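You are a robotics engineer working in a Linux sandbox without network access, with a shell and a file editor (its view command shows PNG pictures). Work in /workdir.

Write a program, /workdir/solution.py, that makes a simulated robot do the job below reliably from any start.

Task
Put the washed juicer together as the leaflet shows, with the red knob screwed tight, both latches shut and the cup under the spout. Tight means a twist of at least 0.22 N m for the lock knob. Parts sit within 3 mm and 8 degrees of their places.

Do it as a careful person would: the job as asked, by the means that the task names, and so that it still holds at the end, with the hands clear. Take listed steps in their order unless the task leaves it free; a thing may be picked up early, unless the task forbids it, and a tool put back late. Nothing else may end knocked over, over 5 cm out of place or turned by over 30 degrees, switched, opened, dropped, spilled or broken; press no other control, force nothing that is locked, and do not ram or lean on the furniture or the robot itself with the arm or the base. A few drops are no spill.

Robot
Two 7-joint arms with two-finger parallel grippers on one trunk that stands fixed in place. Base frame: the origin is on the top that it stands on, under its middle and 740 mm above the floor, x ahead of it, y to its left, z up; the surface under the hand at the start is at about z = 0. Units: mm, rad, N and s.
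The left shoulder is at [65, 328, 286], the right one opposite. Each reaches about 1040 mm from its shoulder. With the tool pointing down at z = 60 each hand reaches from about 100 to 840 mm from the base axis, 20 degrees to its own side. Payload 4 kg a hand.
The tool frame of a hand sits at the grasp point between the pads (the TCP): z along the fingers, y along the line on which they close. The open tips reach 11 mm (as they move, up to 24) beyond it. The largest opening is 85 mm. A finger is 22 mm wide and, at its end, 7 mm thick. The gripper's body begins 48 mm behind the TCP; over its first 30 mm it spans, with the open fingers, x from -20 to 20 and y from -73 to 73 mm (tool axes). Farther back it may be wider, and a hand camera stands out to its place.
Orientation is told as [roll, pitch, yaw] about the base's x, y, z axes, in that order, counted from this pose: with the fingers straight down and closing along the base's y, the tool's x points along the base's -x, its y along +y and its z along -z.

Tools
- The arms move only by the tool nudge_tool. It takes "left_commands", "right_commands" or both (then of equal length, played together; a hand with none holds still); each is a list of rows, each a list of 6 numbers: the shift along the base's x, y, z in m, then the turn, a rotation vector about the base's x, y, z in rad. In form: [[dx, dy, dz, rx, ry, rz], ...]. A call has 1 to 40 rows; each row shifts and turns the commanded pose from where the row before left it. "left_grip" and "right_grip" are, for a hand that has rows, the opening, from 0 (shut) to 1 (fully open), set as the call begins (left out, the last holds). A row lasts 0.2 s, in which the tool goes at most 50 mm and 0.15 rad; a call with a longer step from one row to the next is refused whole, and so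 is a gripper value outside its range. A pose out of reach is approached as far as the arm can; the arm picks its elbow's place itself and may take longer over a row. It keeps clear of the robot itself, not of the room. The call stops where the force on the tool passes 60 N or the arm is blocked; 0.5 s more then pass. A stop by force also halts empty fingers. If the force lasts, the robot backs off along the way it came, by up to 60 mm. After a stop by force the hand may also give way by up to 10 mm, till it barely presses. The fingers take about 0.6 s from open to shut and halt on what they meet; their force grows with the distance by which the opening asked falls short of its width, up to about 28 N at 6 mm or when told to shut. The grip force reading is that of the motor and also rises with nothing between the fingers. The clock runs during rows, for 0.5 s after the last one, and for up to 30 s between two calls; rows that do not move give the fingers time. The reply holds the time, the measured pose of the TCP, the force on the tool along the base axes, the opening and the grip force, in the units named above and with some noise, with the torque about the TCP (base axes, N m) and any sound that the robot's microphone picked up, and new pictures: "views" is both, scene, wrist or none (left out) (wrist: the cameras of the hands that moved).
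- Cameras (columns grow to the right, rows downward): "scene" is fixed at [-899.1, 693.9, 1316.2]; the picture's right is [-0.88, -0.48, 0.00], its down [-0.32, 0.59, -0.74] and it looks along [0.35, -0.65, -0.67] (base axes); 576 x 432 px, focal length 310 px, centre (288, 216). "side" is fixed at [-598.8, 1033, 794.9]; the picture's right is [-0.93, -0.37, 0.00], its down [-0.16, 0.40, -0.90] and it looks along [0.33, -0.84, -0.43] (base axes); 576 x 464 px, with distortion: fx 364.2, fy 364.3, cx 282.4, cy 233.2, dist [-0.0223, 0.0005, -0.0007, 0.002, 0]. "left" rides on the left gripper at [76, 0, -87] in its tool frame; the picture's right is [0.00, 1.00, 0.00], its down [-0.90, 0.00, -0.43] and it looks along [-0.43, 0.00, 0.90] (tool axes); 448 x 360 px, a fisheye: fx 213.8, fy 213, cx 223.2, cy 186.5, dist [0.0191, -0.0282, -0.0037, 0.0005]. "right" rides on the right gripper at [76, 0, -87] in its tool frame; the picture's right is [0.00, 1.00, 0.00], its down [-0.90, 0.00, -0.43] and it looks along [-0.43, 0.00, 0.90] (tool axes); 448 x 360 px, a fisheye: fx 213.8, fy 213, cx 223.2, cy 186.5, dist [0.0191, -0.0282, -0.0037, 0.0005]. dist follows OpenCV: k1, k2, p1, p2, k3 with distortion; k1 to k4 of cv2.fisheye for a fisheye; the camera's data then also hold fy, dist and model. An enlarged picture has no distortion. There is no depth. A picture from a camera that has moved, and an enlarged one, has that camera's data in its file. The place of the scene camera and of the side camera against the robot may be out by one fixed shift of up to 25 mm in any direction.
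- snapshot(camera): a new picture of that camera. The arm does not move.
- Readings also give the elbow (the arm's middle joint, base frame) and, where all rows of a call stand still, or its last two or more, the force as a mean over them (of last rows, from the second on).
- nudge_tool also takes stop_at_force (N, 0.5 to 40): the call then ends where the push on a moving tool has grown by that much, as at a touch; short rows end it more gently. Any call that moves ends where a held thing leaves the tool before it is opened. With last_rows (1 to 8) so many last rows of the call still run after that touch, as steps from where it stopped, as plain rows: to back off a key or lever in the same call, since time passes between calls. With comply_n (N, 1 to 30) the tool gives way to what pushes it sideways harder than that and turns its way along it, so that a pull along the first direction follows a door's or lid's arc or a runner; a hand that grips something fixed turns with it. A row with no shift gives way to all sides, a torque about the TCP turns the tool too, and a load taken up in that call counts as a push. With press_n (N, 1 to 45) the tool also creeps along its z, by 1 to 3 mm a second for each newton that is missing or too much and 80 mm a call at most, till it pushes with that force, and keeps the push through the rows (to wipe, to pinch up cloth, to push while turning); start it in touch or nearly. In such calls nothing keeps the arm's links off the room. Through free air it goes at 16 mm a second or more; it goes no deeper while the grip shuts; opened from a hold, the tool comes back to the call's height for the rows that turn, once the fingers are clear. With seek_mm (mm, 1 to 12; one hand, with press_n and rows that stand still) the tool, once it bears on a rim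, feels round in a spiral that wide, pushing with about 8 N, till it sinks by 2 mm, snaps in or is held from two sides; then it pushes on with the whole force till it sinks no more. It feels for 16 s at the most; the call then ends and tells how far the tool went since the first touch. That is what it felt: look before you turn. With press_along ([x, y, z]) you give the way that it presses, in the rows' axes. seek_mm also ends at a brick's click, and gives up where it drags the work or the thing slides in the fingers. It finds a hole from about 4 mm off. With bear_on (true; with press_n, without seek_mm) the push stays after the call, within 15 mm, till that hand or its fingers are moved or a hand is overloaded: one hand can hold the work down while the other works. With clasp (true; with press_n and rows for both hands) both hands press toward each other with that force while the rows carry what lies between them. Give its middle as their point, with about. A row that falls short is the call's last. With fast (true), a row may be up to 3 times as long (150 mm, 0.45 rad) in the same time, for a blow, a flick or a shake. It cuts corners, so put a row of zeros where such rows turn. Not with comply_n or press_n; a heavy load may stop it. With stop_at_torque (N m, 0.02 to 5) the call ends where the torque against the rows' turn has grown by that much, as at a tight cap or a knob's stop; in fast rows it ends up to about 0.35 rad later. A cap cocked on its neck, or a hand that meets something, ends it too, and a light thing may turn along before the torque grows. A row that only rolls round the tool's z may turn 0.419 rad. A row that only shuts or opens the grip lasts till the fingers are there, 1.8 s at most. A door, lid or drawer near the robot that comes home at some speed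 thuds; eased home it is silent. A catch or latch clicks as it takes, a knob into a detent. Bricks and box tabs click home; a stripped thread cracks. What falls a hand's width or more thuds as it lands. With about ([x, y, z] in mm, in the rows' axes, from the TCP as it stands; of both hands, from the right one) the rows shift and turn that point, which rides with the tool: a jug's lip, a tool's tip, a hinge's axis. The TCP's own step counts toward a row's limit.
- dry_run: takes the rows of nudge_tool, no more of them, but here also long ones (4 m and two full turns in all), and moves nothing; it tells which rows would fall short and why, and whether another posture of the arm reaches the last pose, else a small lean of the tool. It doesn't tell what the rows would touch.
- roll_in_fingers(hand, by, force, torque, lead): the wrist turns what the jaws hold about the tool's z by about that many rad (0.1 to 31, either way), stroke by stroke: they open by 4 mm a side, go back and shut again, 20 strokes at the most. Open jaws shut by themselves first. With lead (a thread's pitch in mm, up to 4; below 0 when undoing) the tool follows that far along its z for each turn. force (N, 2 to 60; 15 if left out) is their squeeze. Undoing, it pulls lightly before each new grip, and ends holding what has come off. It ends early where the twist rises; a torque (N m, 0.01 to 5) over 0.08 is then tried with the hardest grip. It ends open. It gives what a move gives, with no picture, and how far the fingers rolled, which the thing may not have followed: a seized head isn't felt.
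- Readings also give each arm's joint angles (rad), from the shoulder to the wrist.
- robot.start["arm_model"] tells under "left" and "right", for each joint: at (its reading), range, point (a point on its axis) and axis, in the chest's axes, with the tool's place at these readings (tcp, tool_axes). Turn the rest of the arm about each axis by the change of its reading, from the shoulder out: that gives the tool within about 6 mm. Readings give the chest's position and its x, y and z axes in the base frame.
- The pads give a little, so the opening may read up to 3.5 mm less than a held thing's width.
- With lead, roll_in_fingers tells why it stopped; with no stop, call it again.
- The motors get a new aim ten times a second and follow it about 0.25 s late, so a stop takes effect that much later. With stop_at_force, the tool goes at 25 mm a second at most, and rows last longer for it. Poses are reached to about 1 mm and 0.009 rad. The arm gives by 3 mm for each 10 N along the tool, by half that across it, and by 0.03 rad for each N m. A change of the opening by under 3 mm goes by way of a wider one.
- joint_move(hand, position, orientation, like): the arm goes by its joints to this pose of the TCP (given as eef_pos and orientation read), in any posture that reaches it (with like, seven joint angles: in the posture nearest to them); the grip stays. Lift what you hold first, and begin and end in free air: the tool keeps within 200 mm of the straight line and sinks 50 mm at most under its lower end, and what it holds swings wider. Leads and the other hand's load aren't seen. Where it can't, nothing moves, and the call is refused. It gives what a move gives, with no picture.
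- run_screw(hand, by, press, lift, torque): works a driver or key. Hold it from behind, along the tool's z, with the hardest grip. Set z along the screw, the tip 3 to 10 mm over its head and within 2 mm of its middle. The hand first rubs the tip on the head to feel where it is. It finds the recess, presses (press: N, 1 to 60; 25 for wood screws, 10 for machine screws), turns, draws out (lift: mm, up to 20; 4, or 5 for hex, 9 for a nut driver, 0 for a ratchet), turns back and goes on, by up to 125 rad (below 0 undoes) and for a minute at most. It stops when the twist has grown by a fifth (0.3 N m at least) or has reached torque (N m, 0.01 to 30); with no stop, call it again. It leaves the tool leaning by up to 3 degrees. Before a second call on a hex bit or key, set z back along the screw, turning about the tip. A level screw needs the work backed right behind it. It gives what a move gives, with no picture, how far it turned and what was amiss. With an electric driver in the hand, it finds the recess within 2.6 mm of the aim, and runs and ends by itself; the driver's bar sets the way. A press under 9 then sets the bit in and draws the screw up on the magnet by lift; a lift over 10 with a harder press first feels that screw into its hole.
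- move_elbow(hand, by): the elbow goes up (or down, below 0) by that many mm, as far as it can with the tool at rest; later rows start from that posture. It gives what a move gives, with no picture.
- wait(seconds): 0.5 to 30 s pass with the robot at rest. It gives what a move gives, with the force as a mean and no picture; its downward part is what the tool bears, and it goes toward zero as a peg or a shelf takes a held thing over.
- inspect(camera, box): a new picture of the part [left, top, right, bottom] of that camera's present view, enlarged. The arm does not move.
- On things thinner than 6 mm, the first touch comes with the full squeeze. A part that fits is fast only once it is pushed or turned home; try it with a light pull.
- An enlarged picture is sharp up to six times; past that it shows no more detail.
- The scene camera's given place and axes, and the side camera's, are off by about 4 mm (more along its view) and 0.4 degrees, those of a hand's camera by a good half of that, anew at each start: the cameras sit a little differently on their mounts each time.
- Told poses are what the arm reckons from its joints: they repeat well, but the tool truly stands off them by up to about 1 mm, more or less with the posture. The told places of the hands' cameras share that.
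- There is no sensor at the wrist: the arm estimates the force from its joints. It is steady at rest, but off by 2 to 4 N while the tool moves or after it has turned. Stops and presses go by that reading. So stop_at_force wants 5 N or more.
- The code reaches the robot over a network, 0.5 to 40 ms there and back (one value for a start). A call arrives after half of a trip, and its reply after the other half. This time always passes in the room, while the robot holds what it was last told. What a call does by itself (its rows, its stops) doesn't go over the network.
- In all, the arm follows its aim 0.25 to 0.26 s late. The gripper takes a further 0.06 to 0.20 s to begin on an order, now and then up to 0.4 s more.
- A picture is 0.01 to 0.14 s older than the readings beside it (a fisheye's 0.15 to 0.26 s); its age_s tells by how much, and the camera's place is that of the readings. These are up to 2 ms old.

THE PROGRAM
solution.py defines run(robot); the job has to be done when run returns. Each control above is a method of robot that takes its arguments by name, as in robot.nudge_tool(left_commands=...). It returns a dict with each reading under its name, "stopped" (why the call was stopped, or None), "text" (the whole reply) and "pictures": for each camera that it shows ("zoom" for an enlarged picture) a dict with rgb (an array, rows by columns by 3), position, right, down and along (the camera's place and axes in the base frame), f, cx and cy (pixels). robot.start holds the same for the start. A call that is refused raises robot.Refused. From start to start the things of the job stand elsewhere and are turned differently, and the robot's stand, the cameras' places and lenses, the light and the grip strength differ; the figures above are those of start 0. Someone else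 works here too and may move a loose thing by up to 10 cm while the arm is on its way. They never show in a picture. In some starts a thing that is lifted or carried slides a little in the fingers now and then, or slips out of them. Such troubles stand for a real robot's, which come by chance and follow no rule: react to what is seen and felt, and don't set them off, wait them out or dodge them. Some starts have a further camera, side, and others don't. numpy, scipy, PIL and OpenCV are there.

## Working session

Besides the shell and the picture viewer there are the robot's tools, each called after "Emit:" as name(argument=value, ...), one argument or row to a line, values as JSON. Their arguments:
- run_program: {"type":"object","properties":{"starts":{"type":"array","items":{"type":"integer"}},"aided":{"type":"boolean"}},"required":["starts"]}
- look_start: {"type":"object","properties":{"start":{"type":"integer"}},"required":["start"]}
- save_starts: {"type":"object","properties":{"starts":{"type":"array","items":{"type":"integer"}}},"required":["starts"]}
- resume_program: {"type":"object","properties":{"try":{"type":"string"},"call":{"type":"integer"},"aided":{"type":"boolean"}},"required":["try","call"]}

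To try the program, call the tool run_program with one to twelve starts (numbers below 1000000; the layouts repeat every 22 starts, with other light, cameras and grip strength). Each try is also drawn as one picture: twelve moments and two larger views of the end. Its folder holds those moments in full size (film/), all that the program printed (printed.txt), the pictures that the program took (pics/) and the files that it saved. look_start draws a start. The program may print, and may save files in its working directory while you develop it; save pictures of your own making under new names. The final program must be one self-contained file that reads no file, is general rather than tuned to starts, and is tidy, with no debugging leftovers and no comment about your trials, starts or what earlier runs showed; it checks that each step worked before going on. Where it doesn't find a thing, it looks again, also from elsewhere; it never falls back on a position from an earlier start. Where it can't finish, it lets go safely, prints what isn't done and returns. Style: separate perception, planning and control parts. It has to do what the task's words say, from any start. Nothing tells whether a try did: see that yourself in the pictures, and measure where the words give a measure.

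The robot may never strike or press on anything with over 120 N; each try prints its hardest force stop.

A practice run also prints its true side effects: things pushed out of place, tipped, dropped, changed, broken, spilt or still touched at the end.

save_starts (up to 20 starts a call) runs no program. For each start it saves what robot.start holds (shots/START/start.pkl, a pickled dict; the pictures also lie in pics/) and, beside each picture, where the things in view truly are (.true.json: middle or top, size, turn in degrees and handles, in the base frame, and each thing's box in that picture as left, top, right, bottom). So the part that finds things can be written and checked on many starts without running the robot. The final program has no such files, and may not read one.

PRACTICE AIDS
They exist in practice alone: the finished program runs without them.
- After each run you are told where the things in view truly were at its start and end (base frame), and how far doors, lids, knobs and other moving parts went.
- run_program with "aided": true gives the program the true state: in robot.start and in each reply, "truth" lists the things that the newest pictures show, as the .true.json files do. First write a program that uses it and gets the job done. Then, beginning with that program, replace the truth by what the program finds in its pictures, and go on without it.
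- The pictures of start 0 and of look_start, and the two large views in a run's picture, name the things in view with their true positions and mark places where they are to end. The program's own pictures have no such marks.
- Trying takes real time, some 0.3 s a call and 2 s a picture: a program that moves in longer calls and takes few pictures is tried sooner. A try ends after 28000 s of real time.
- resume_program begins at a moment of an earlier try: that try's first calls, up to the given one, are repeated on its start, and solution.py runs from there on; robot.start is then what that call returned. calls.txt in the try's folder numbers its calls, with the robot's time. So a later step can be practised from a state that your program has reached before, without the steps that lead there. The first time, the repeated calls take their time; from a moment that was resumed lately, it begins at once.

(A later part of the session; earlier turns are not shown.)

Emit:
run_program(
  starts=[120,121,122,123,124,125,126,127,128,129,130],
  aided=true,
)

```text
start 120: the program ran to its end; ended at 821 s after 334 calls; force stops 0; side effects: none; picture: runs/027_start120/film.png
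truly, at the start (base frame, mm): juicer motor unit middle [344.0, -202.0, 72.0], turned -91.0 degrees; pulp drawer middle [95.0, -491.0, 39.0], turned -26.0 degrees; juice bowl middle [407.0, -581.0, 23.0], turned -86.0 degrees; seal collar middle [198.0, 190.0, 8.0], turned 179.0 degrees; drive coupling middle [152.0, -253.0, 8.0], turned -103.0 degrees; mesh basket middle [614.0, 37.0, 19.0], turned 7.0 degrees; juicer cover middle [433.0, 204.0, 40.0], turned -86.0 degrees; feed dish middle [274.0, 19.0, 15.0], turned -81.0 degrees; food pusher middle [14.0, 96.0, 43.0], turned 172.0 degrees; spout tip middle [161.0, -378.0, 13.0], turned -140.0 degrees; tasting cup middle [142.0, -88.0, 40.0], turned -131.0 degrees; lock knob middle [276.0, -395.0, 11.0], turned 44.0 degrees; left lid latch middle [314.0, -57.0, 106.0], turned to 30.0 degrees (shut 0.0, open 30.0); right lid latch middle [312.0, -290.0, 106.0], turned to 30.0 degrees (shut 0.0, open 30.0); juicer leaflet middle [650.0, -303.0, 133.0], turned -90.0 degrees
truly, at the end (base frame, mm): juicer motor unit middle [344.0, -202.0, 72.0], turned -91.0 degrees; pulp drawer middle [256.0, -173.0, 49.0], turned -91.0 degrees; juice bowl middle [341.0, -192.0, 118.0], turned -91.0 degrees; seal collar middle [198.0, 190.0, 8.0], turned 179.0 degrees; drive coupling middle [152.0, -253.0, 8.0], turned -103.0 degrees; mesh basket middle [614.0, 37.0, 19.0], turned 7.0 degrees; juicer cover middle [433.0, 204.0, 40.0], turned -86.0 degrees; feed dish middle [274.0, 19.0, 15.0], turned -81.0 degrees; food pusher middle [14.0, 96.0, 43.0], turned 172.0 degrees; spout tip middle [179.0, -401.0, 13.0], turned -142.0 degrees; tasting cup middle [379.0, -282.0, 48.0], turned -72.0 degrees; lock knob middle [276.0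, -395.0, 11.0], turned 44.0 degrees; thumb nut middle [195.0, 653.0, 8.0], turned -90.0 degrees; bridge bar middle [195.0, 743.0, 8.0], turned 0.0 degrees; thumb nut middle [195.0, 597.0, 8.0], turned -90.0 degrees; thumb nut middle [195.0, 541.0, 8.0], turned -90.0 degrees
truly, parts that move: left lid latch turns from 0 (shut) to 30 (open) degrees: 30 at the start, 30 to 30 on the way, 30 at the end; right lid latch turns from 0 (shut) to 30 (open) degrees: 30 at the start, 30 to 30 on the way, 30 at the end
Trying again: the bowl slipped out of the fingers.
Trying again: the spout tip was dropped.
Trying again: the spout tip is not where it was.
Trying again: the spout tip is not where it was.
Trying again: the spout tip is not where it was.
Trying again: the spout tip is not where it was.
Giving up, too many tries failed. Not done: fit the spout tip; fit the seal collar; fit the coupling; fit the basket; fit the lock knob; fit the cover; shut the latch by the spout; shut the latch opposite the spout; fit the feed dish; fit the pusher.
clock 821 real 2107 cpu 475 mem 293

start 121: the program ran to its end; ended at 1085 s after 471 calls; force stops 0; side effects: none; picture: runs/027_start121/film.png
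truly, at the start (base frame, mm): juicer motor unit middle [399.0, -206.0, 72.0], turned -10.0 degrees; pulp drawer middle [205.0, -452.0, 39.0], turned -48.0 degrees; juice bowl middle [402.0, -534.0, 23.0], turned 5.0 degrees; seal collar middle [234.0, 188.0, 8.0], turned 57.0 degrees; drive coupling middle [145.0, 292.0, 8.0], turned 14.0 degrees; mesh basket middle [492.0, 20.0, 19.0], turned -67.0 degrees; juicer cover middle [432.0, 210.0, 40.0], turned -94.0 degrees; feed dish middle [280.0, 0.0, 15.0], turned -90.0 degrees; food pusher middle [-13.0, 106.0, 43.0], turned -38.0 degrees; spout tip middle [114.0, 94.0, 13.0], turned -148.0 degrees; tasting cup middle [134.0, -182.0, 40.0], turned 21.0 degrees; lock knob middle [154.0, -67.0, 11.0], turned -162.0 degrees; left lid latch middle [252.0, -211.0, 106.0], turned to 30.0 degrees (shut 0.0, open 30.0); right lid latch middle [481.0, -253.0, 106.0], turned to 30.0 degrees (shut 0.0, open 30.0); crank middle [250.0, 394.0, 13.0], turned -90.0 degrees; cane trough middle [395.0, 450.0, 12.0], turned -90.0 degrees
truly, at the end (base frame, mm): juicer motor unit middle [399.0, -206.0, 72.0], turned -10.0 degrees; pulp drawer middle [355.0, -288.0, 49.0], turned -10.0 degrees; juice bowl middle [389.0, -208.0, 118.0], turned -10.0 degrees; seal collar middle [379.0, -165.0, 106.0], turned 14.0 degrees; drive coupling middle [379.0, -165.0, 122.0], turned -10.0 degrees; mesh basket middle [380.0, -164.0, 137.0], turned -70.0 degrees; juicer cover middle [432.0, 210.0, 40.0], turned -94.0 degrees; feed dish middle [280.0, 0.0, 15.0], turned -90.0 degrees; food pusher middle [-13.0, 106.0, 43.0], turned -38.0 degrees; spout tip middle [479.0, -183.0, 114.0], turned -11.0 degrees; tasting cup middle [484.0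, -185.0, 48.0], turned 144.0 degrees; lock knob middle [293.0, -147.0, 11.0], turned -80.0 degrees; thumb nut middle [195.0, 653.0, 8.0], turned -90.0 degrees; bridge bar middle [195.0, 743.0, 8.0], turned 0.0 degrees; thumb nut middle [195.0, 597.0, 8.0], turned -90.0 degrees; thumb nut middle [195.0, 541.0, 8.0], turned -90.0 degrees
truly, parts that move: left lid latch turns from 0 (shut) to 30 (open) degrees: 30 at the start, 30 to 30 on the way, 30 at the end; right lid latch turns from 0 (shut) to 30 (open) degrees: 30 at the start, 30 to 30 on the way, 30 at the end
Trying again: the pulp drawer was dropped.
Trying again: the seal collar was dropped.
Trying again: the coupling slipped out of the fingers.
Trying again: the lock knob was dropped.
Trying again: there is no way to handle the lock knob.
Trying again: there is no way to handle the lock knob.
Trying again: there is no way to handle the lock knob.
Trying again: there is no way to handle the lock knob.
Trying again: there is no way to handle the lock knob.
Trying again: there is no way to handle the lock knob.
Giving up, too many tries failed. Not done: fit the lock knob; fit the cover; shut the latch by the spout; shut the latch opposite the spout; fit the feed dish; fit the pusher.
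clock 1085 real 2492 cpu 387 mem 296

start 122: the program ran to its end; ended at 1174 s after 569 calls; force stops 0; side effects: none; picture: runs/027_start122/film.png
truly, at the start (base frame, mm): juicer motor unit middle [392.0, -243.0, 72.0], turned 179.0 degrees; pulp drawer middle [134.0, -459.0, 39.0], turned 144.0 degrees; juice bowl middle [396.0, -503.0, 23.0], turned 170.0 degrees; seal collar middle [88.0, 213.0, 8.0], turned -146.0 degrees; drive coupling middle [184.0, -239.0, 8.0], turned -86.0 degrees; mesh basket middle [481.0, -19.0, 19.0], turned 66.0 degrees; juicer cover middle [542.0, 202.0, 40.0], turned 71.0 degrees; feed dish middle [303.0, -9.0, 15.0], turned -176.0 degrees; food pusher middle [274.0, 235.0, 43.0], turned -6.0 degrees; spout tip middle [272.0, 136.0, 13.0], turned -140.0 degrees; tasting cup middle [188.0, -344.0, 40.0], turned -164.0 degrees; lock knob middle [78.0, -164.0, 11.0], turned -154.0 degrees; right lid latch middle [304.0, -209.0, 106.0], turned to 30.0 degrees (shut 0.0, open 30.0); left lid latch middle [537.0, -214.0, 106.0], turned to 30.0 degrees (shut 0.0, open 30.0); juicer leaflet middle [635.0, -329.0, 133.0], turned -86.0 degrees
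truly, at the end (base frame, mm): juicer motor unit middle [392.0, -243.0, 72.0], turned 179.0 degrees; pulp drawer middle [423.0, -155.0, 49.0], turned 179.0 degrees; juice bowl middle [402.0, -240.0, 118.0], turned 179.0 degrees; seal collar middle [419.0, -280.0, 106.0], turned -116.0 degrees; drive coupling middle [419.0, -280.0, 122.0], turned -1.0 degrees; mesh basket middle [420.0, -280.0, 137.0], turned 59.0 degrees; juicer cover middle [420.0, -240.0, 174.0], turned 180.0 degrees; feed dish middle [421.0, -280.0, 213.0], turned 138.0 degrees; food pusher middle [421.0, -280.0, 205.0], turned -65.0 degrees; spout tip middle [319.0, -278.0, 114.0], turned 178.0 degrees; tasting cup middle [313.0, -279.0, 48.0], turned -42.0 degrees; lock knob middle [419.0, -280.0, 141.0], turned -149.0 degrees; thumb nut middle [195.0, 653.0, 8.0], turned -90.0 degrees; bridge bar middle [195.0, 743.0, 8.0], turned 0.0 degrees; thumb nut middle [195.0, 597.0, 8.0], turned -90.0 degrees; thumb nut middle [195.0, 541.0, 8.0], turned -90.0 degrees
truly, parts that move: right lid latch turns from 0 (shut) to 30 (open) degrees: 30 at the start, -0 to 30 on the way, 0 at the end; left lid latch turns from 0 (shut) to 30 (open) degrees: 30 at the start, 0 to 30 on the way, 0 at the end
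Trying again: the cup is not where it was.
Trying again: the cup was dropped.
Trying again: the spout tip is not where it was.
Trying again: the coupling was dropped.
Trying again: the cover was dropped.
clock 1174 real 2597 cpu 218 mem 294

start 123: the program ran to its end; ended at 1026 s after 485 calls; force stops 0; side effects: none; picture: runs/027_start123/film.png
truly, at the start (base frame, mm): juicer motor unit middle [391.0, -125.0, 72.0], turned -5.0 degrees; pulp drawer middle [116.0, -442.0, 39.0], turned 103.0 degrees; juice bowl middle [415.0, -368.0, 23.0], turned -90.0 degrees; seal collar middle [237.0, 53.0, 8.0], turned -4.0 degrees; drive coupling middle [148.0, 383.0, 8.0], turned -179.0 degrees; mesh basket middle [605.0, 72.0, 19.0], turned -160.0 degrees; juicer cover middle [315.0, 332.0, 40.0], turned -93.0 degrees; feed dish middle [342.0, 106.0, 15.0], turned 91.0 degrees; food pusher middle [93.0, 124.0, 43.0], turned 167.0 degrees; spout tip middle [217.0, -193.0, 13.0], turned 52.0 degrees; tasting cup middle [52.0, -201.0, 40.0], turned 165.0 degrees; lock knob middle [221.0, -276.0, 11.0], turned 35.0 degrees; right lid latch middle [477.0, -164.0, 106.0], turned to 30.0 degrees (shut 0.0, open 30.0); left lid latch middle [245.0, -145.0, 106.0], turned to 30.0 degrees (shut 0.0, open 30.0); juicer leaflet middle [647.0, -250.0, 133.0], turned -90.0 degrees
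truly, at the end (base frame, mm): juicer motor unit middle [391.0, -125.0, 72.0], turned -5.0 degrees; pulp drawer middle [354.0, -211.0, 49.0], turned -5.0 degrees; juice bowl middle [381.0, -128.0, 118.0], turned -5.0 degrees; seal collar middle [366.0, -87.0, 106.0], turned 7.0 degrees; drive coupling middle [367.0, -87.0, 122.0], turned 175.0 degrees; mesh basket middle [366.0, -86.0, 137.0], turned 175.0 degrees; juicer cover middle [363.0, -127.0, 174.0], turned -5.0 degrees; feed dish middle [367.0, -87.0, 213.0], turned 100.0 degrees; food pusher middle [366.0, -87.0, 205.0], turned 102.0 degrees; spout tip middle [467.0, -96.0, 114.0], turned -5.0 degrees; tasting cup middle [475.0, -96.0, 48.0], turned -66.0 degrees; lock knob middle [367.0, -87.0, 141.0], turned 41.0 degrees; thumb nut middle [195.0, 697.0, 8.0], turned -90.0 degrees; thumb nut middle [195.0, 641.0, 8.0], turned -90.0 degrees; thumb nut middle [195.0, 753.0, 8.0], turned -90.0 degrees; thumb nut middle [195.0, 585.0, 8.0], turned -90.0 degrees
truly, parts that move: right lid latch turns from 0 (shut) to 30 (open) degrees: 30 at the start, -0 to 30 on the way, 0 at the end; left lid latch turns from 0 (shut) to 30 (open) degrees: 30 at the start, -0 to 30 on the way, 0 at the end
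Trying again: the bowl was dropped.
Trying again: the basket was dropped.
Trying again: the feed dish was dropped.
clock 1026 real 2491 cpu 211 mem 292

start 124: the program ran to its end; ended at 711 s after 304 calls; force stops 0; side effects: none; picture: runs/027_start124/film.png
truly, at the start (base frame, mm): juicer motor unit middle [379.0, -217.0, 72.0], turned -89.0 degrees; pulp drawer middle [83.0, -533.0, 39.0], turned 57.0 degrees; juice bowl middle [350.0, -475.0, 23.0], turned -87.0 degrees; seal collar middle [122.0, 121.0, 8.0], turned -79.0 degrees; drive coupling middle [90.0, -56.0, 8.0], turned 88.0 degrees; mesh basket middle [584.0, -4.0, 19.0], turned -108.0 degrees; juicer cover middle [401.0, 208.0, 40.0], turned -73.0 degrees; feed dish middle [359.0, 4.0, 15.0], turned -94.0 degrees; food pusher middle [217.0, 287.0, 43.0], turned 88.0 degrees; spout tip middle [248.0, 71.0, 13.0], turned 1.0 degrees; tasting cup middle [195.0, -140.0, 40.0], turned -83.0 degrees; lock knob middle [212.0, -347.0, 11.0], turned -69.0 degrees; right lid latch middle [349.0, -306.0, 106.0], turned to 30.0 degrees (shut 0.0, open 30.0); juicer leaflet middle [647.0, -327.0, 133.0], turned -90.0 degrees; left lid latch middle [345.0, -73.0, 106.0], turned to 30.0 degrees (shut 0.0, open 30.0); crank middle [249.0, 394.0, 13.0], turned -90.0 degrees
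truly, at the end (base frame, mm): juicer motor unit middle [379.0, -217.0, 72.0], turned -89.0 degrees; pulp drawer middle [289.0, -192.0, 49.0], turned -89.0 degrees; juice bowl middle [375.0, -207.0, 118.0], turned -89.0 degrees; seal collar middle [122.0, 121.0, 8.0], turned -79.0 degrees; drive coupling middle [90.0, -56.0, 8.0], turned 88.0 degrees; mesh basket middle [584.0, -4.0, 19.0], turned -108.0 degrees; juicer cover middle [401.0, 208.0, 40.0], turned -73.0 degrees; feed dish middle [359.0, 4.0, 15.0], turned -94.0 degrees; food pusher middle [217.0, 287.0, 43.0], turned 88.0 degrees; spout tip middle [261.0, 84.0, 17.0], turned -152.0 degrees; tasting cup middle [418.0, -295.0, 48.0], turned -69.0 degrees; lock knob middle [212.0, -347.0, 11.0], turned -69.0 degrees; thumb nut middle [195.0, 653.0, 8.0], turned -90.0 degrees; bridge bar middle [195.0, 743.0, 8.0], turned 0.0 degrees; thumb nut middle [195.0, 597.0, 8.0], turned -90.0 degrees; thumb nut middle [195.0, 541.0, 8.0], turned -90.0 degrees
truly, parts that move: right lid latch turns from 0 (shut) to 30 (open) degrees: 30 at the start, 30 to 30 on the way, 30 at the end; left lid latch turns from 0 (shut) to 30 (open) degrees: 30 at the start, 30 to 30 on the way, 30 at the end
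Trying again: the spout tip was dropped.
Trying again: there is no way to handle the spout tip.
Trying again: there is no way to handle the spout tip.
Trying again: there is no way to handle the spout tip.
Trying again: the spout tip is not where it was.
Trying again: the spout tip is not where it was.
Trying again: the spout tip is not where it was.
Giving up, too many tries failed. Not done: fit the spout tip; fit the seal collar; fit the coupling; fit the basket; fit the lock knob; fit the cover; shut the latch by the spout; shut the latch opposite the spout; fit the feed dish; fit the pusher.
clock 711 real 2475 cpu 744 mem 294

start 125: the program ran to its end; ended at 1818 s after 848 calls; force stops 0; side effects: none; picture: runs/027_start125/film.png
truly, at the start (base frame, mm): juicer motor unit middle [323.0, -334.0, 72.0], turned -97.0 degrees; pulp drawer middle [145.0, -742.0, 39.0], turned -163.0 degrees; juice bowl middle [334.0, -589.0, 23.0], turned -92.0 degrees; seal collar middle [26.0, -112.0, 8.0], turned -165.0 degrees; drive coupling middle [87.0, -14.0, 8.0], turned -82.0 degrees; mesh basket middle [575.0, -174.0, 19.0], turned 63.0 degrees; juicer cover middle [429.0, 86.0, 40.0], turned 90.0 degrees; feed dish middle [269.0, -86.0, 15.0], turned -74.0 degrees; food pusher middle [186.0, 113.0, 43.0], turned -36.0 degrees; spout tip middle [50.0, -233.0, 13.0], turned -7.0 degrees; tasting cup middle [92.0, -519.0, 40.0], turned -113.0 degrees; lock knob middle [42.0, -448.0, 11.0], turned -168.0 degrees; left lid latch middle [310.0, -186.0, 106.0], turned to 30.0 degrees (shut 0.0, open 30.0); right lid latch middle [281.0, -418.0, 106.0], turned to 30.0 degrees (shut 0.0, open 30.0); juicer leaflet middle [590.0, -515.0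, 133.0], turned -90.0 degrees
truly, at the end (base frame, mm): juicer motor unit middle [323.0, -334.0, 72.0], turned -97.0 degrees; pulp drawer middle [239.0, -295.0, 49.0], turned -98.0 degrees; juice bowl middle [321.0, -323.0, 118.0], turned -97.0 degrees; seal collar middle [363.0, -310.0, 106.0], turned 64.0 degrees; drive coupling middle [363.0, -311.0, 122.0], turned -37.0 degrees; mesh basket middle [363.0, -311.0, 137.0], turned 23.0 degrees; juicer cover middle [340.0, 51.0, 33.0], turned 44.0 degrees; feed dish middle [243.0, -78.0, 15.0], turned -75.0 degrees; food pusher middle [186.0, 113.0, 43.0], turned -36.0 degrees; spout tip middle [352.0, -411.0, 114.0], turned -96.0 degrees; tasting cup middle [350.0, -419.0, 48.0], turned -91.0 degrees; lock knob middle [363.0, -311.0, 141.0], turned -115.0 degrees; bridge bar middle [145.0, 715.0, 8.0], turned 0.0 degrees; bridge bar middle [145.0, 593.0, 8.0], turned 0.0 degrees; right lid latch middle [281.0, -414.0, 108.0], turned to 26.6 degrees (shut 0.0, open 30.0); thumb nut middle [145.0, 503.0, 8.0], turned -90.0 degrees
truly, parts that move: left lid latch turns from 0 (shut) to 30 (open) degrees: 30 at the start, 30 to 30 on the way, 30 at the end; right lid latch turns from 0 (shut) to 30 (open) degrees: 30 at the start, 25 to 30 on the way, 26.6 at the end
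Trying again: the pulp drawer was dropped.
Trying again: there is no way to handle the pulp drawer.
Trying again: the lock knob is not where it was.
Trying again: the seal collar was dropped.
Trying again: the cover was dropped.
Trying again: there is no way to handle the cover.
Trying again: there is no way to handle the cover.
Trying again: there is no way to handle the cover.
Trying again: there is no way to handle the cover.
Trying again: there is no way to handle the cover.
Giving up, not found: cover. Not done: fit the cover; shut the latch by the spout; shut the latch opposite the spout; fit the feed dish; fit the pusher.
clock 1818 real 3776 cpu 622 mem 359

start 126: the program ran to its end; ended at 1220 s after 607 calls; force stops 0; side effects: none; picture: runs/027_start126/film.png
truly, at the start (base frame, mm): juicer motor unit middle [375.0, -419.0, 72.0], turned -95.0 degrees; pulp drawer middle [169.0, -791.0, 39.0], turned 131.0 degrees; juice bowl middle [385.0, -681.0, 23.0], turned -73.0 degrees; seal collar middle [159.0, -232.0, 8.0], turned -96.0 degrees; drive coupling middle [189.0, -354.0, 8.0], turned 101.0 degrees; mesh basket middle [466.0, -145.0, 19.0], turned 83.0 degrees; juicer cover middle [526.0, 28.0, 40.0], turned -88.0 degrees; feed dish middle [278.0, -205.0, 15.0], turned -93.0 degrees; food pusher middle [204.0, 54.0, 43.0], turned -50.0 degrees; spout tip middle [69.0, -71.0, 13.0], turned -23.0 degrees; tasting cup middle [70.0, -535.0, 40.0], turned -52.0 degrees; lock knob middle [207.0, -455.0, 11.0], turned 27.0 degrees; right lid latch middle [337.0, -505.0, 106.0], turned to 30.0 degrees (shut 0.0, open 30.0); left lid latch middle [356.0, -273.0, 106.0], turned to 30.0 degrees (shut 0.0, open 30.0);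 juicer leaflet middle [643.0, -540.0, 133.0], turned -90.0 degrees
truly, at the end (base frame, mm): juicer motor unit middle [376.0, -419.0, 72.0], turned -95.0 degrees; pulp drawer middle [289.0, -384.0, 49.0], turned -95.0 degrees; juice bowl middle [373.0, -409.0, 118.0], turned -94.0 degrees; seal collar middle [414.0, -395.0, 106.0], turned -27.0 degrees; drive coupling middle [415.0, -394.0, 122.0], turned 145.0 degrees; mesh basket middle [415.0, -394.0, 137.0], turned 25.0 degrees; juicer cover middle [375.0, -392.0, 174.0], turned -95.0 degrees; feed dish middle [415.0, -394.0, 213.0], turned -141.0 degrees; food pusher middle [414.0, -395.0, 205.0], turned -129.0 degrees; spout tip middle [406.0, -496.0, 114.0], turned -96.0 degrees; tasting cup middle [405.0, -502.0, 48.0], turned 77.0 degrees; lock knob middle [414.0, -394.0, 141.0], turned 70.0 degrees; black bearing block middle [202.0, 755.0, 18.0], turned -90.0 degrees; bridge bar middle [195.0, 665.0, 8.0], turned 0.0 degrees; right lid latch middle [340.0, -473.0, 115.0], turned to 0.0 degrees (shut 0.0, open 30.0); bridge bar middle [195.0, 543.0, 8.0], turned 0.0 degrees
truly, parts that move: right lid latch turns from 0 (shut) to 30 (open) degrees: 30 at the start, -0 to 30 on the way, 0 at the end; left lid latch turns from 0 (shut) to 30 (open) degrees: 30 at the start, 0 to 30 on the way, 0 at the end
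Trying again: the cup was dropped.
Trying again: the bowl is not where it was.
Trying again: the coupling was dropped.
Trying again: the fingers missed the coupling.
Trying again: the coupling is not where it was.
Trying again: the feed dish was dropped.
clock 1220 real 2671 cpu 219 mem 292

start 127: the program ran to its end; ended at 1233 s after 647 calls; force stops 0; side effects: none; picture: runs/027_start127/film.png
truly, at the start (base frame, mm): juicer motor unit middle [368.0, -233.0, 72.0], turned -86.0 degrees; pulp drawer middle [133.0, -467.0, 39.0], turned 7.0 degrees; juice bowl middle [415.0, -468.0, 23.0], turned -90.0 degrees; seal collar middle [126.0, -41.0, 8.0], turned 132.0 degrees; drive coupling middle [138.0, -132.0, 8.0], turned -39.0 degrees; mesh basket middle [641.0, 3.0, 19.0], turned -55.0 degrees; juicer cover middle [443.0, 219.0, 40.0], turned -95.0 degrees; feed dish middle [365.0, 8.0, 15.0], turned -162.0 degrees; food pusher middle [106.0, 125.0, 43.0], turned 21.0 degrees; spout tip middle [176.0, 151.0, 13.0], turned -1.0 degrees; tasting cup middle [247.0, -518.0, 40.0], turned -149.0 degrees; lock knob middle [176.0, -253.0, 11.0], turned -178.0 degrees; left lid latch middle [327.0, -91.0, 106.0], turned to 30.0 degrees (shut 0.0, open 30.0); right lid latch middle [342.0, -324.0, 106.0], turned to 30.0 degrees (shut 0.0, open 30.0); juicer leaflet middle [645.0, -341.0, 133.0], turned -89.0 degrees; cane trough middle [500.0, 450.0, 12.0], turned -90.0 degrees
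truly, at the end (base frame, mm): juicer motor unit middle [368.0, -233.0, 72.0], turned -86.0 degrees; pulp drawer middle [278.0, -210.0, 49.0], turned -86.0 degrees; juice bowl middle [364.0, -223.0, 118.0], turned -86.0 degrees; seal collar middle [403.0, -202.0, 106.0], turned 106.0 degrees; drive coupling middle [403.0, -202.0, 122.0], turned -26.0 degrees; mesh basket middle [402.0, -202.0, 137.0], turned -87.0 degrees; juicer cover middle [362.0, -205.0, 174.0], turned -86.0 degrees; feed dish middle [403.0, -202.0, 213.0], turned -153.0 degrees; food pusher middle [402.0, -203.0, 205.0], turned 133.0 degrees; spout tip middle [409.0, -303.0, 114.0], turned -85.0 degrees; tasting cup middle [410.0, -313.0, 48.0], turned 63.0 degrees; lock knob middle [403.0, -203.0, 141.0], turned -143.0 degrees; thumb nut middle [195.0, 653.0, 8.0], turned -90.0 degrees; bridge bar middle [195.0, 743.0, 8.0], turned 0.0 degrees; thumb nut middle [195.0, 597.0, 8.0], turned -90.0 degrees; thumb nut middle [195.0, 541.0, 8.0], turned -90.0 degrees
truly, parts that move: left lid latch turns from 0 (shut) to 30 (open) degrees: 30 at the start, -0 to 30 on the way, 0 at the end; right lid latch turns from 0 (shut) to 30 (open) degrees: 30 at the start, -0 to 30 on the way, 0 at the end
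Trying again: the cup slipped out of the fingers.
Trying again: the bowl was dropped.
Trying again: the basket was dropped.
Trying again: the feed dish slipped out of the fingers.
Trying again: the pusher was dropped.
clock 1233 real 2587 cpu 212 mem 301

start 128: the program ran to its end; ended at 929 s after 374 calls; force stops 0; side effects: none; picture: runs/027_start128/film.png
truly, at the start (base frame, mm): juicer motor unit middle [328.0, -277.0, 72.0], turned -172.0 degrees; pulp drawer middle [215.0, -501.0, 39.0], turned -15.0 degrees; juice bowl middle [384.0, -549.0, 23.0], turned 174.0 degrees; seal collar middle [243.0, 107.0, 8.0], turned -142.0 degrees; drive coupling middle [146.0, -148.0, 8.0], turned 8.0 degrees; mesh basket middle [438.0, -55.0, 19.0], turned 150.0 degrees; juicer cover middle [420.0, 185.0, 40.0], turned -94.0 degrees; feed dish middle [202.0, -34.0, 15.0], turned -110.0 degrees; food pusher middle [243.0, 222.0, 43.0], turned 158.0 degrees; spout tip middle [105.0, 85.0, 13.0], turned 94.0 degrees; tasting cup middle [103.0, -234.0, 40.0], turned -176.0 degrees; lock knob middle [81.0, -43.0, 11.0], turned -68.0 degrees; left lid latch middle [466.0, -225.0, 106.0], turned to 30.0 degrees (shut 0.0, open 30.0); right lid latch middle [235.0, -259.0, 106.0], turned to 30.0 degrees (shut 0.0, open 30.0); juicer leaflet middle [597.0, -400.0, 133.0], turned -90.0 degrees
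truly, at the end (base frame, mm): juicer motor unit middle [328.0, -277.0, 72.0], turned -172.0 degrees; pulp drawer middle [341.0, -185.0, 49.0], turned -172.0 degrees; juice bowl middle [337.0, -272.0, 118.0], turned -171.0 degrees; seal collar middle [243.0, 107.0, 8.0], turned -142.0 degrees; drive coupling middle [146.0, -148.0, 8.0], turned 8.0 degrees; mesh basket middle [438.0, -55.0, 19.0], turned 150.0 degrees; juicer cover middle [420.0, 185.0, 40.0], turned -94.0 degrees; feed dish middle [199.0, -34.0, 15.0], turned -110.0 degrees; food pusher middle [243.0, 222.0, 43.0], turned 158.0 degrees; spout tip middle [198.0, -26.0, 13.0], turned 1.0 degrees; tasting cup middle [256.0, -325.0, 48.0], turned 162.0 degrees; lock knob middle [81.0, -43.0, 11.0], turned -68.0 degrees; bridge bar middle [145.0, 693.0, 8.0], turned 0.0 degrees; thumb nut middle [145.0, 603.0, 8.0], turned -90.0 degrees; bridge bar middle [145.0, 815.0, 8.0], turned 0.0 degrees; thumb nut middle [145.0, 547.0, 8.0], turned -90.0 degrees
truly, parts that move: left lid latch turns from 0 (shut) to 30 (open) degrees: 30 at the start, 30 to 30 on the way, 30 at the end; right lid latch turns from 0 (shut) to 30 (open) degrees: 30 at the start, 30 to 30 on the way, 30 at the end
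Trying again: the pulp drawer was dropped.
Trying again: the spout tip was dropped.
Trying again: there is no way to handle the spout tip.
Trying again: the spout tip is not where it was.
Trying again: the spout tip is not where it was.
Trying again: the spout tip is not where it was.
Trying again: the spout tip is not where it was.
Trying again: there is no way to handle the spout tip.
Giving up, too many tries failed. Not done: fit the spout tip; fit the seal collar; fit the coupling; fit the basket; fit the lock knob; fit the cover; shut the latch by the spout; shut the latch opposite the spout; fit the feed dish; fit the pusher.
clock 929 real 2928 cpu 949 mem 293

start 129: the program ran to its end; ended at 952 s after 448 calls; force stops 0; side effects: none; picture: runs/027_start129/film.png
truly, at the start (base frame, mm): juicer motor unit middle [340.0, -330.0, 72.0], turned -96.0 degrees; pulp drawer middle [167.0, -619.0, 39.0], turned 137.0 degrees; juice bowl middle [371.0, -591.0, 23.0], turned -96.0 degrees; seal collar middle [78.0, -111.0, 8.0], turned 128.0 degrees; drive coupling middle [123.0, -215.0, 8.0], turned 1.0 degrees; mesh basket middle [581.0, -138.0, 19.0], turned 164.0 degrees; juicer cover middle [449.0, 126.0, 40.0], turned -83.0 degrees; feed dish middle [341.0, -106.0, 15.0], turned -132.0 degrees; food pusher middle [164.0, 22.0, 43.0], turned -66.0 degrees; spout tip middle [67.0, 115.0, 13.0], turned 144.0 degrees; tasting cup middle [128.0, -453.0, 40.0], turned 1.0 degrees; lock knob middle [515.0, -421.0, 11.0], turned -122.0 degrees; right lid latch middle [300.0, -415.0, 106.0], turned to 30.0 degrees (shut 0.0, open 30.0); juicer leaflet middle [647.0, -450.0, 133.0], turned -90.0 degrees; left lid latch middle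 [322.0, -183.0, 106.0], turned to 30.0 degrees (shut 0.0, open 30.0)
truly, at the end (base frame, mm): juicer motor unit middle [340.0, -330.0, 72.0], turned -96.0 degrees; pulp drawer middle [254.0, -296.0, 49.0], turned -96.0 degrees; juice bowl middle [337.0, -320.0, 118.0], turned -95.0 degrees; seal collar middle [78.0, -111.0, 8.0], turned 128.0 degrees; drive coupling middle [123.0, -215.0, 8.0], turned 1.0 degrees; mesh basket middle [581.0, -138.0, 19.0], turned 164.0 degrees; juicer cover middle [449.0, 126.0, 40.0], turned -83.0 degrees; feed dish middle [341.0, -106.0, 15.0], turned -132.0 degrees; food pusher middle [164.0, 22.0, 43.0], turned -66.0 degrees; spout tip middle [370.0, -406.0, 114.0], turned -95.0 degrees; tasting cup middle [369.0, -414.0, 48.0], turned 36.0 degrees; lock knob middle [515.0, -421.0, 11.0], turned -122.0 degrees; bridge bar middle [195.0, 643.0, 8.0], turned 0.0 degrees; bridge bar middle [195.0, 765.0, 8.0], turned 0.0 degrees; thumb nut middle [195.0, 553.0, 8.0], turned -90.0 degrees; right lid latch middle [300.0, -415.0, 106.0], turned to 30.0 degrees (shut 0.0, open 30.0)
truly, parts that move: right lid latch turns from 0 (shut) to 30 (open) degrees: 30 at the start, 30 to 30 on the way, 30 at the end; left lid latch turns from 0 (shut) to 30 (open) degrees: 30 at the start, 30 to 30 on the way, 30 at the end
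Trying again: the cup was dropped.
Trying again: the spout tip is not at its seat.
Trying again: there is no way to handle the spout tip.
Trying again: the spout tip is not where it was.
Trying again: the spout tip is not where it was.
Trying again: there is no way to handle the spout tip.
Trying again: the spout tip is not where it was.
Trying again: the fingers missed the spout tip.
Giving up, too many tries failed. Not done: fit the spout tip; fit the seal collar; fit the coupling; fit the basket; fit the lock knob; fit the cover; shut the latch by the spout; shut the latch opposite the spout; fit the feed dish; fit the pusher.
clock 952 real 3007 cpu 861 mem 290

start 130: the program ran to its end; ended at 1283 s after 607 calls; force stops 0; side effects: none; picture: runs/027_start130/film.png
truly, at the start (base frame, mm): juicer motor unit middle [372.0, -431.0, 72.0], turned -176.0 degrees; pulp drawer middle [238.0, -739.0, 39.0], turned 97.0 degrees; juice bowl middle [429.0, -727.0, 23.0], turned -179.0 degrees; seal collar middle [145.0, -38.0, 8.0], turned -33.0 degrees; drive coupling middle [185.0, -376.0, 8.0], turned -71.0 degrees; mesh basket middle [477.0, -190.0, 19.0], turned -94.0 degrees; juicer cover middle [404.0, 14.0, 40.0], turned -97.0 degrees; feed dish middle [313.0, -180.0, 15.0], turned -173.0 degrees; food pusher middle [75.0, -226.0, 43.0], turned -28.0 degrees; spout tip middle [198.0, -527.0, 13.0], turned 52.0 degrees; tasting cup middle [36.0, -584.0, 40.0], turned 133.0 degrees; lock knob middle [78.0, -503.0, 11.0], turned 114.0 degrees; right lid latch middle [281.0, -406.0, 106.0], turned to 30.0 degrees (shut 0.0, open 30.0); left lid latch middle [514.0, -390.0, 106.0], turned to 30.0 degrees (shut 0.0, open 30.0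); juicer leaflet middle [646.0, -543.0, 133.0], turned -89.0 degrees
truly, at the end (base frame, mm): juicer motor unit middle [372.0, -432.0, 72.0], turned -177.0 degrees; pulp drawer middle [396.0, -341.0, 49.0], turned -177.0 degrees; juice bowl middle [382.0, -428.0, 118.0], turned -176.0 degrees; seal collar middle [402.0, -467.0, 106.0], turned -119.0 degrees; drive coupling middle [403.0, -466.0, 122.0], turned -56.0 degrees; mesh basket middle [403.0, -467.0, 137.0], turned -116.0 degrees; juicer cover middle [400.0, -426.0, 174.0], turned -176.0 degrees; feed dish middle [410.0, -371.0, 189.0], turned 145.0 degrees; food pusher middle [75.0, -226.0, 43.0], turned -28.0 degrees; spout tip middle [302.0, -473.0, 114.0], turned -176.0 degrees; tasting cup middle [297.0, -473.0, 48.0], turned -154.0 degrees; lock knob middle [402.0, -466.0, 141.0], turned 162.0 degrees; black bearing block middle [202.0, 755.0, 18.0], turned -90.0 degrees; bridge bar middle [195.0, 665.0, 8.0], turned 0.0 degrees; white bearing block middle [202.0, 810.0, 26.0], turned -90.0 degrees; bridge bar middle [195.0, 543.0, 8.0], turned 0.0 degrees
truly, parts that move: right lid latch turns from 0 (shut) to 30 (open) degrees: 30 at the start, -0 to 30 on the way, 0 at the end; left lid latch turns from 0 (shut) to 30 (open) degrees: 30 at the start, -0 to 30 on the way, 0 at the end
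Trying again: the pulp drawer slipped out of the fingers.
Trying again: the pulp drawer is not where it was.
Trying again: the bowl was dropped.
Trying again: the coupling was dropped.
Trying again: the feed dish was dropped.
Giving up, not found: feed dish. Not done: fit the feed dish; fit the pusher.
clock 1283 real 2824 cpu 320 mem 350
```

```bash
cd /workdir; ls; wc -l src/*; cat tools/build.py
```

```text
pics
runs
shots
solution.py
src
start0
tools
view
      0 src/__pycache__
    114 src/a_geometry.py
    157 src/b_shapes.py
    284 src/c_models.py
    224 src/d_vision.py
    259 src/e_search.py
    688 src/f_planning.py
    139 src/g_control.py
    107 src/h_arms.py
    261 src/i_looking.py
    317 src/j_job.py
   2550 total
"""python3 tools/build.py [hook file]  -> solution.py"""
import sys,glob,re
out=[]
for f in sorted(glob.glob('/workdir/src/[a-z]_*.py')):
    s=re.sub(r'^from [a-z]_\w+ import \*\n','',open(f).read(),flags=re.M).strip('\n'); out.append(s)
s='\n\n\n'.join(out)+'\n'
if len(sys.argv)>1:
    s="import os\nos.environ['OMP_NUM_THREADS']=os.environ['OPENBLAS_NUM_THREADS']='1'\n"+s
    for h in sys.argv[1:]: s+='\n\n'+open(f'/workdir/tools/{h}.py').read()
else:
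    s=re.sub(r'^def note\(.*\n    pass\n\n\n','',s,flags=re.M)
    s=re.sub(r'^ *note\(.*\n','',s,flags=re.M)
open('/workdir/solution.py','w').write(s); compile(s,'solution.py','exec'); print(len(s.splitlines()),'lines')
```

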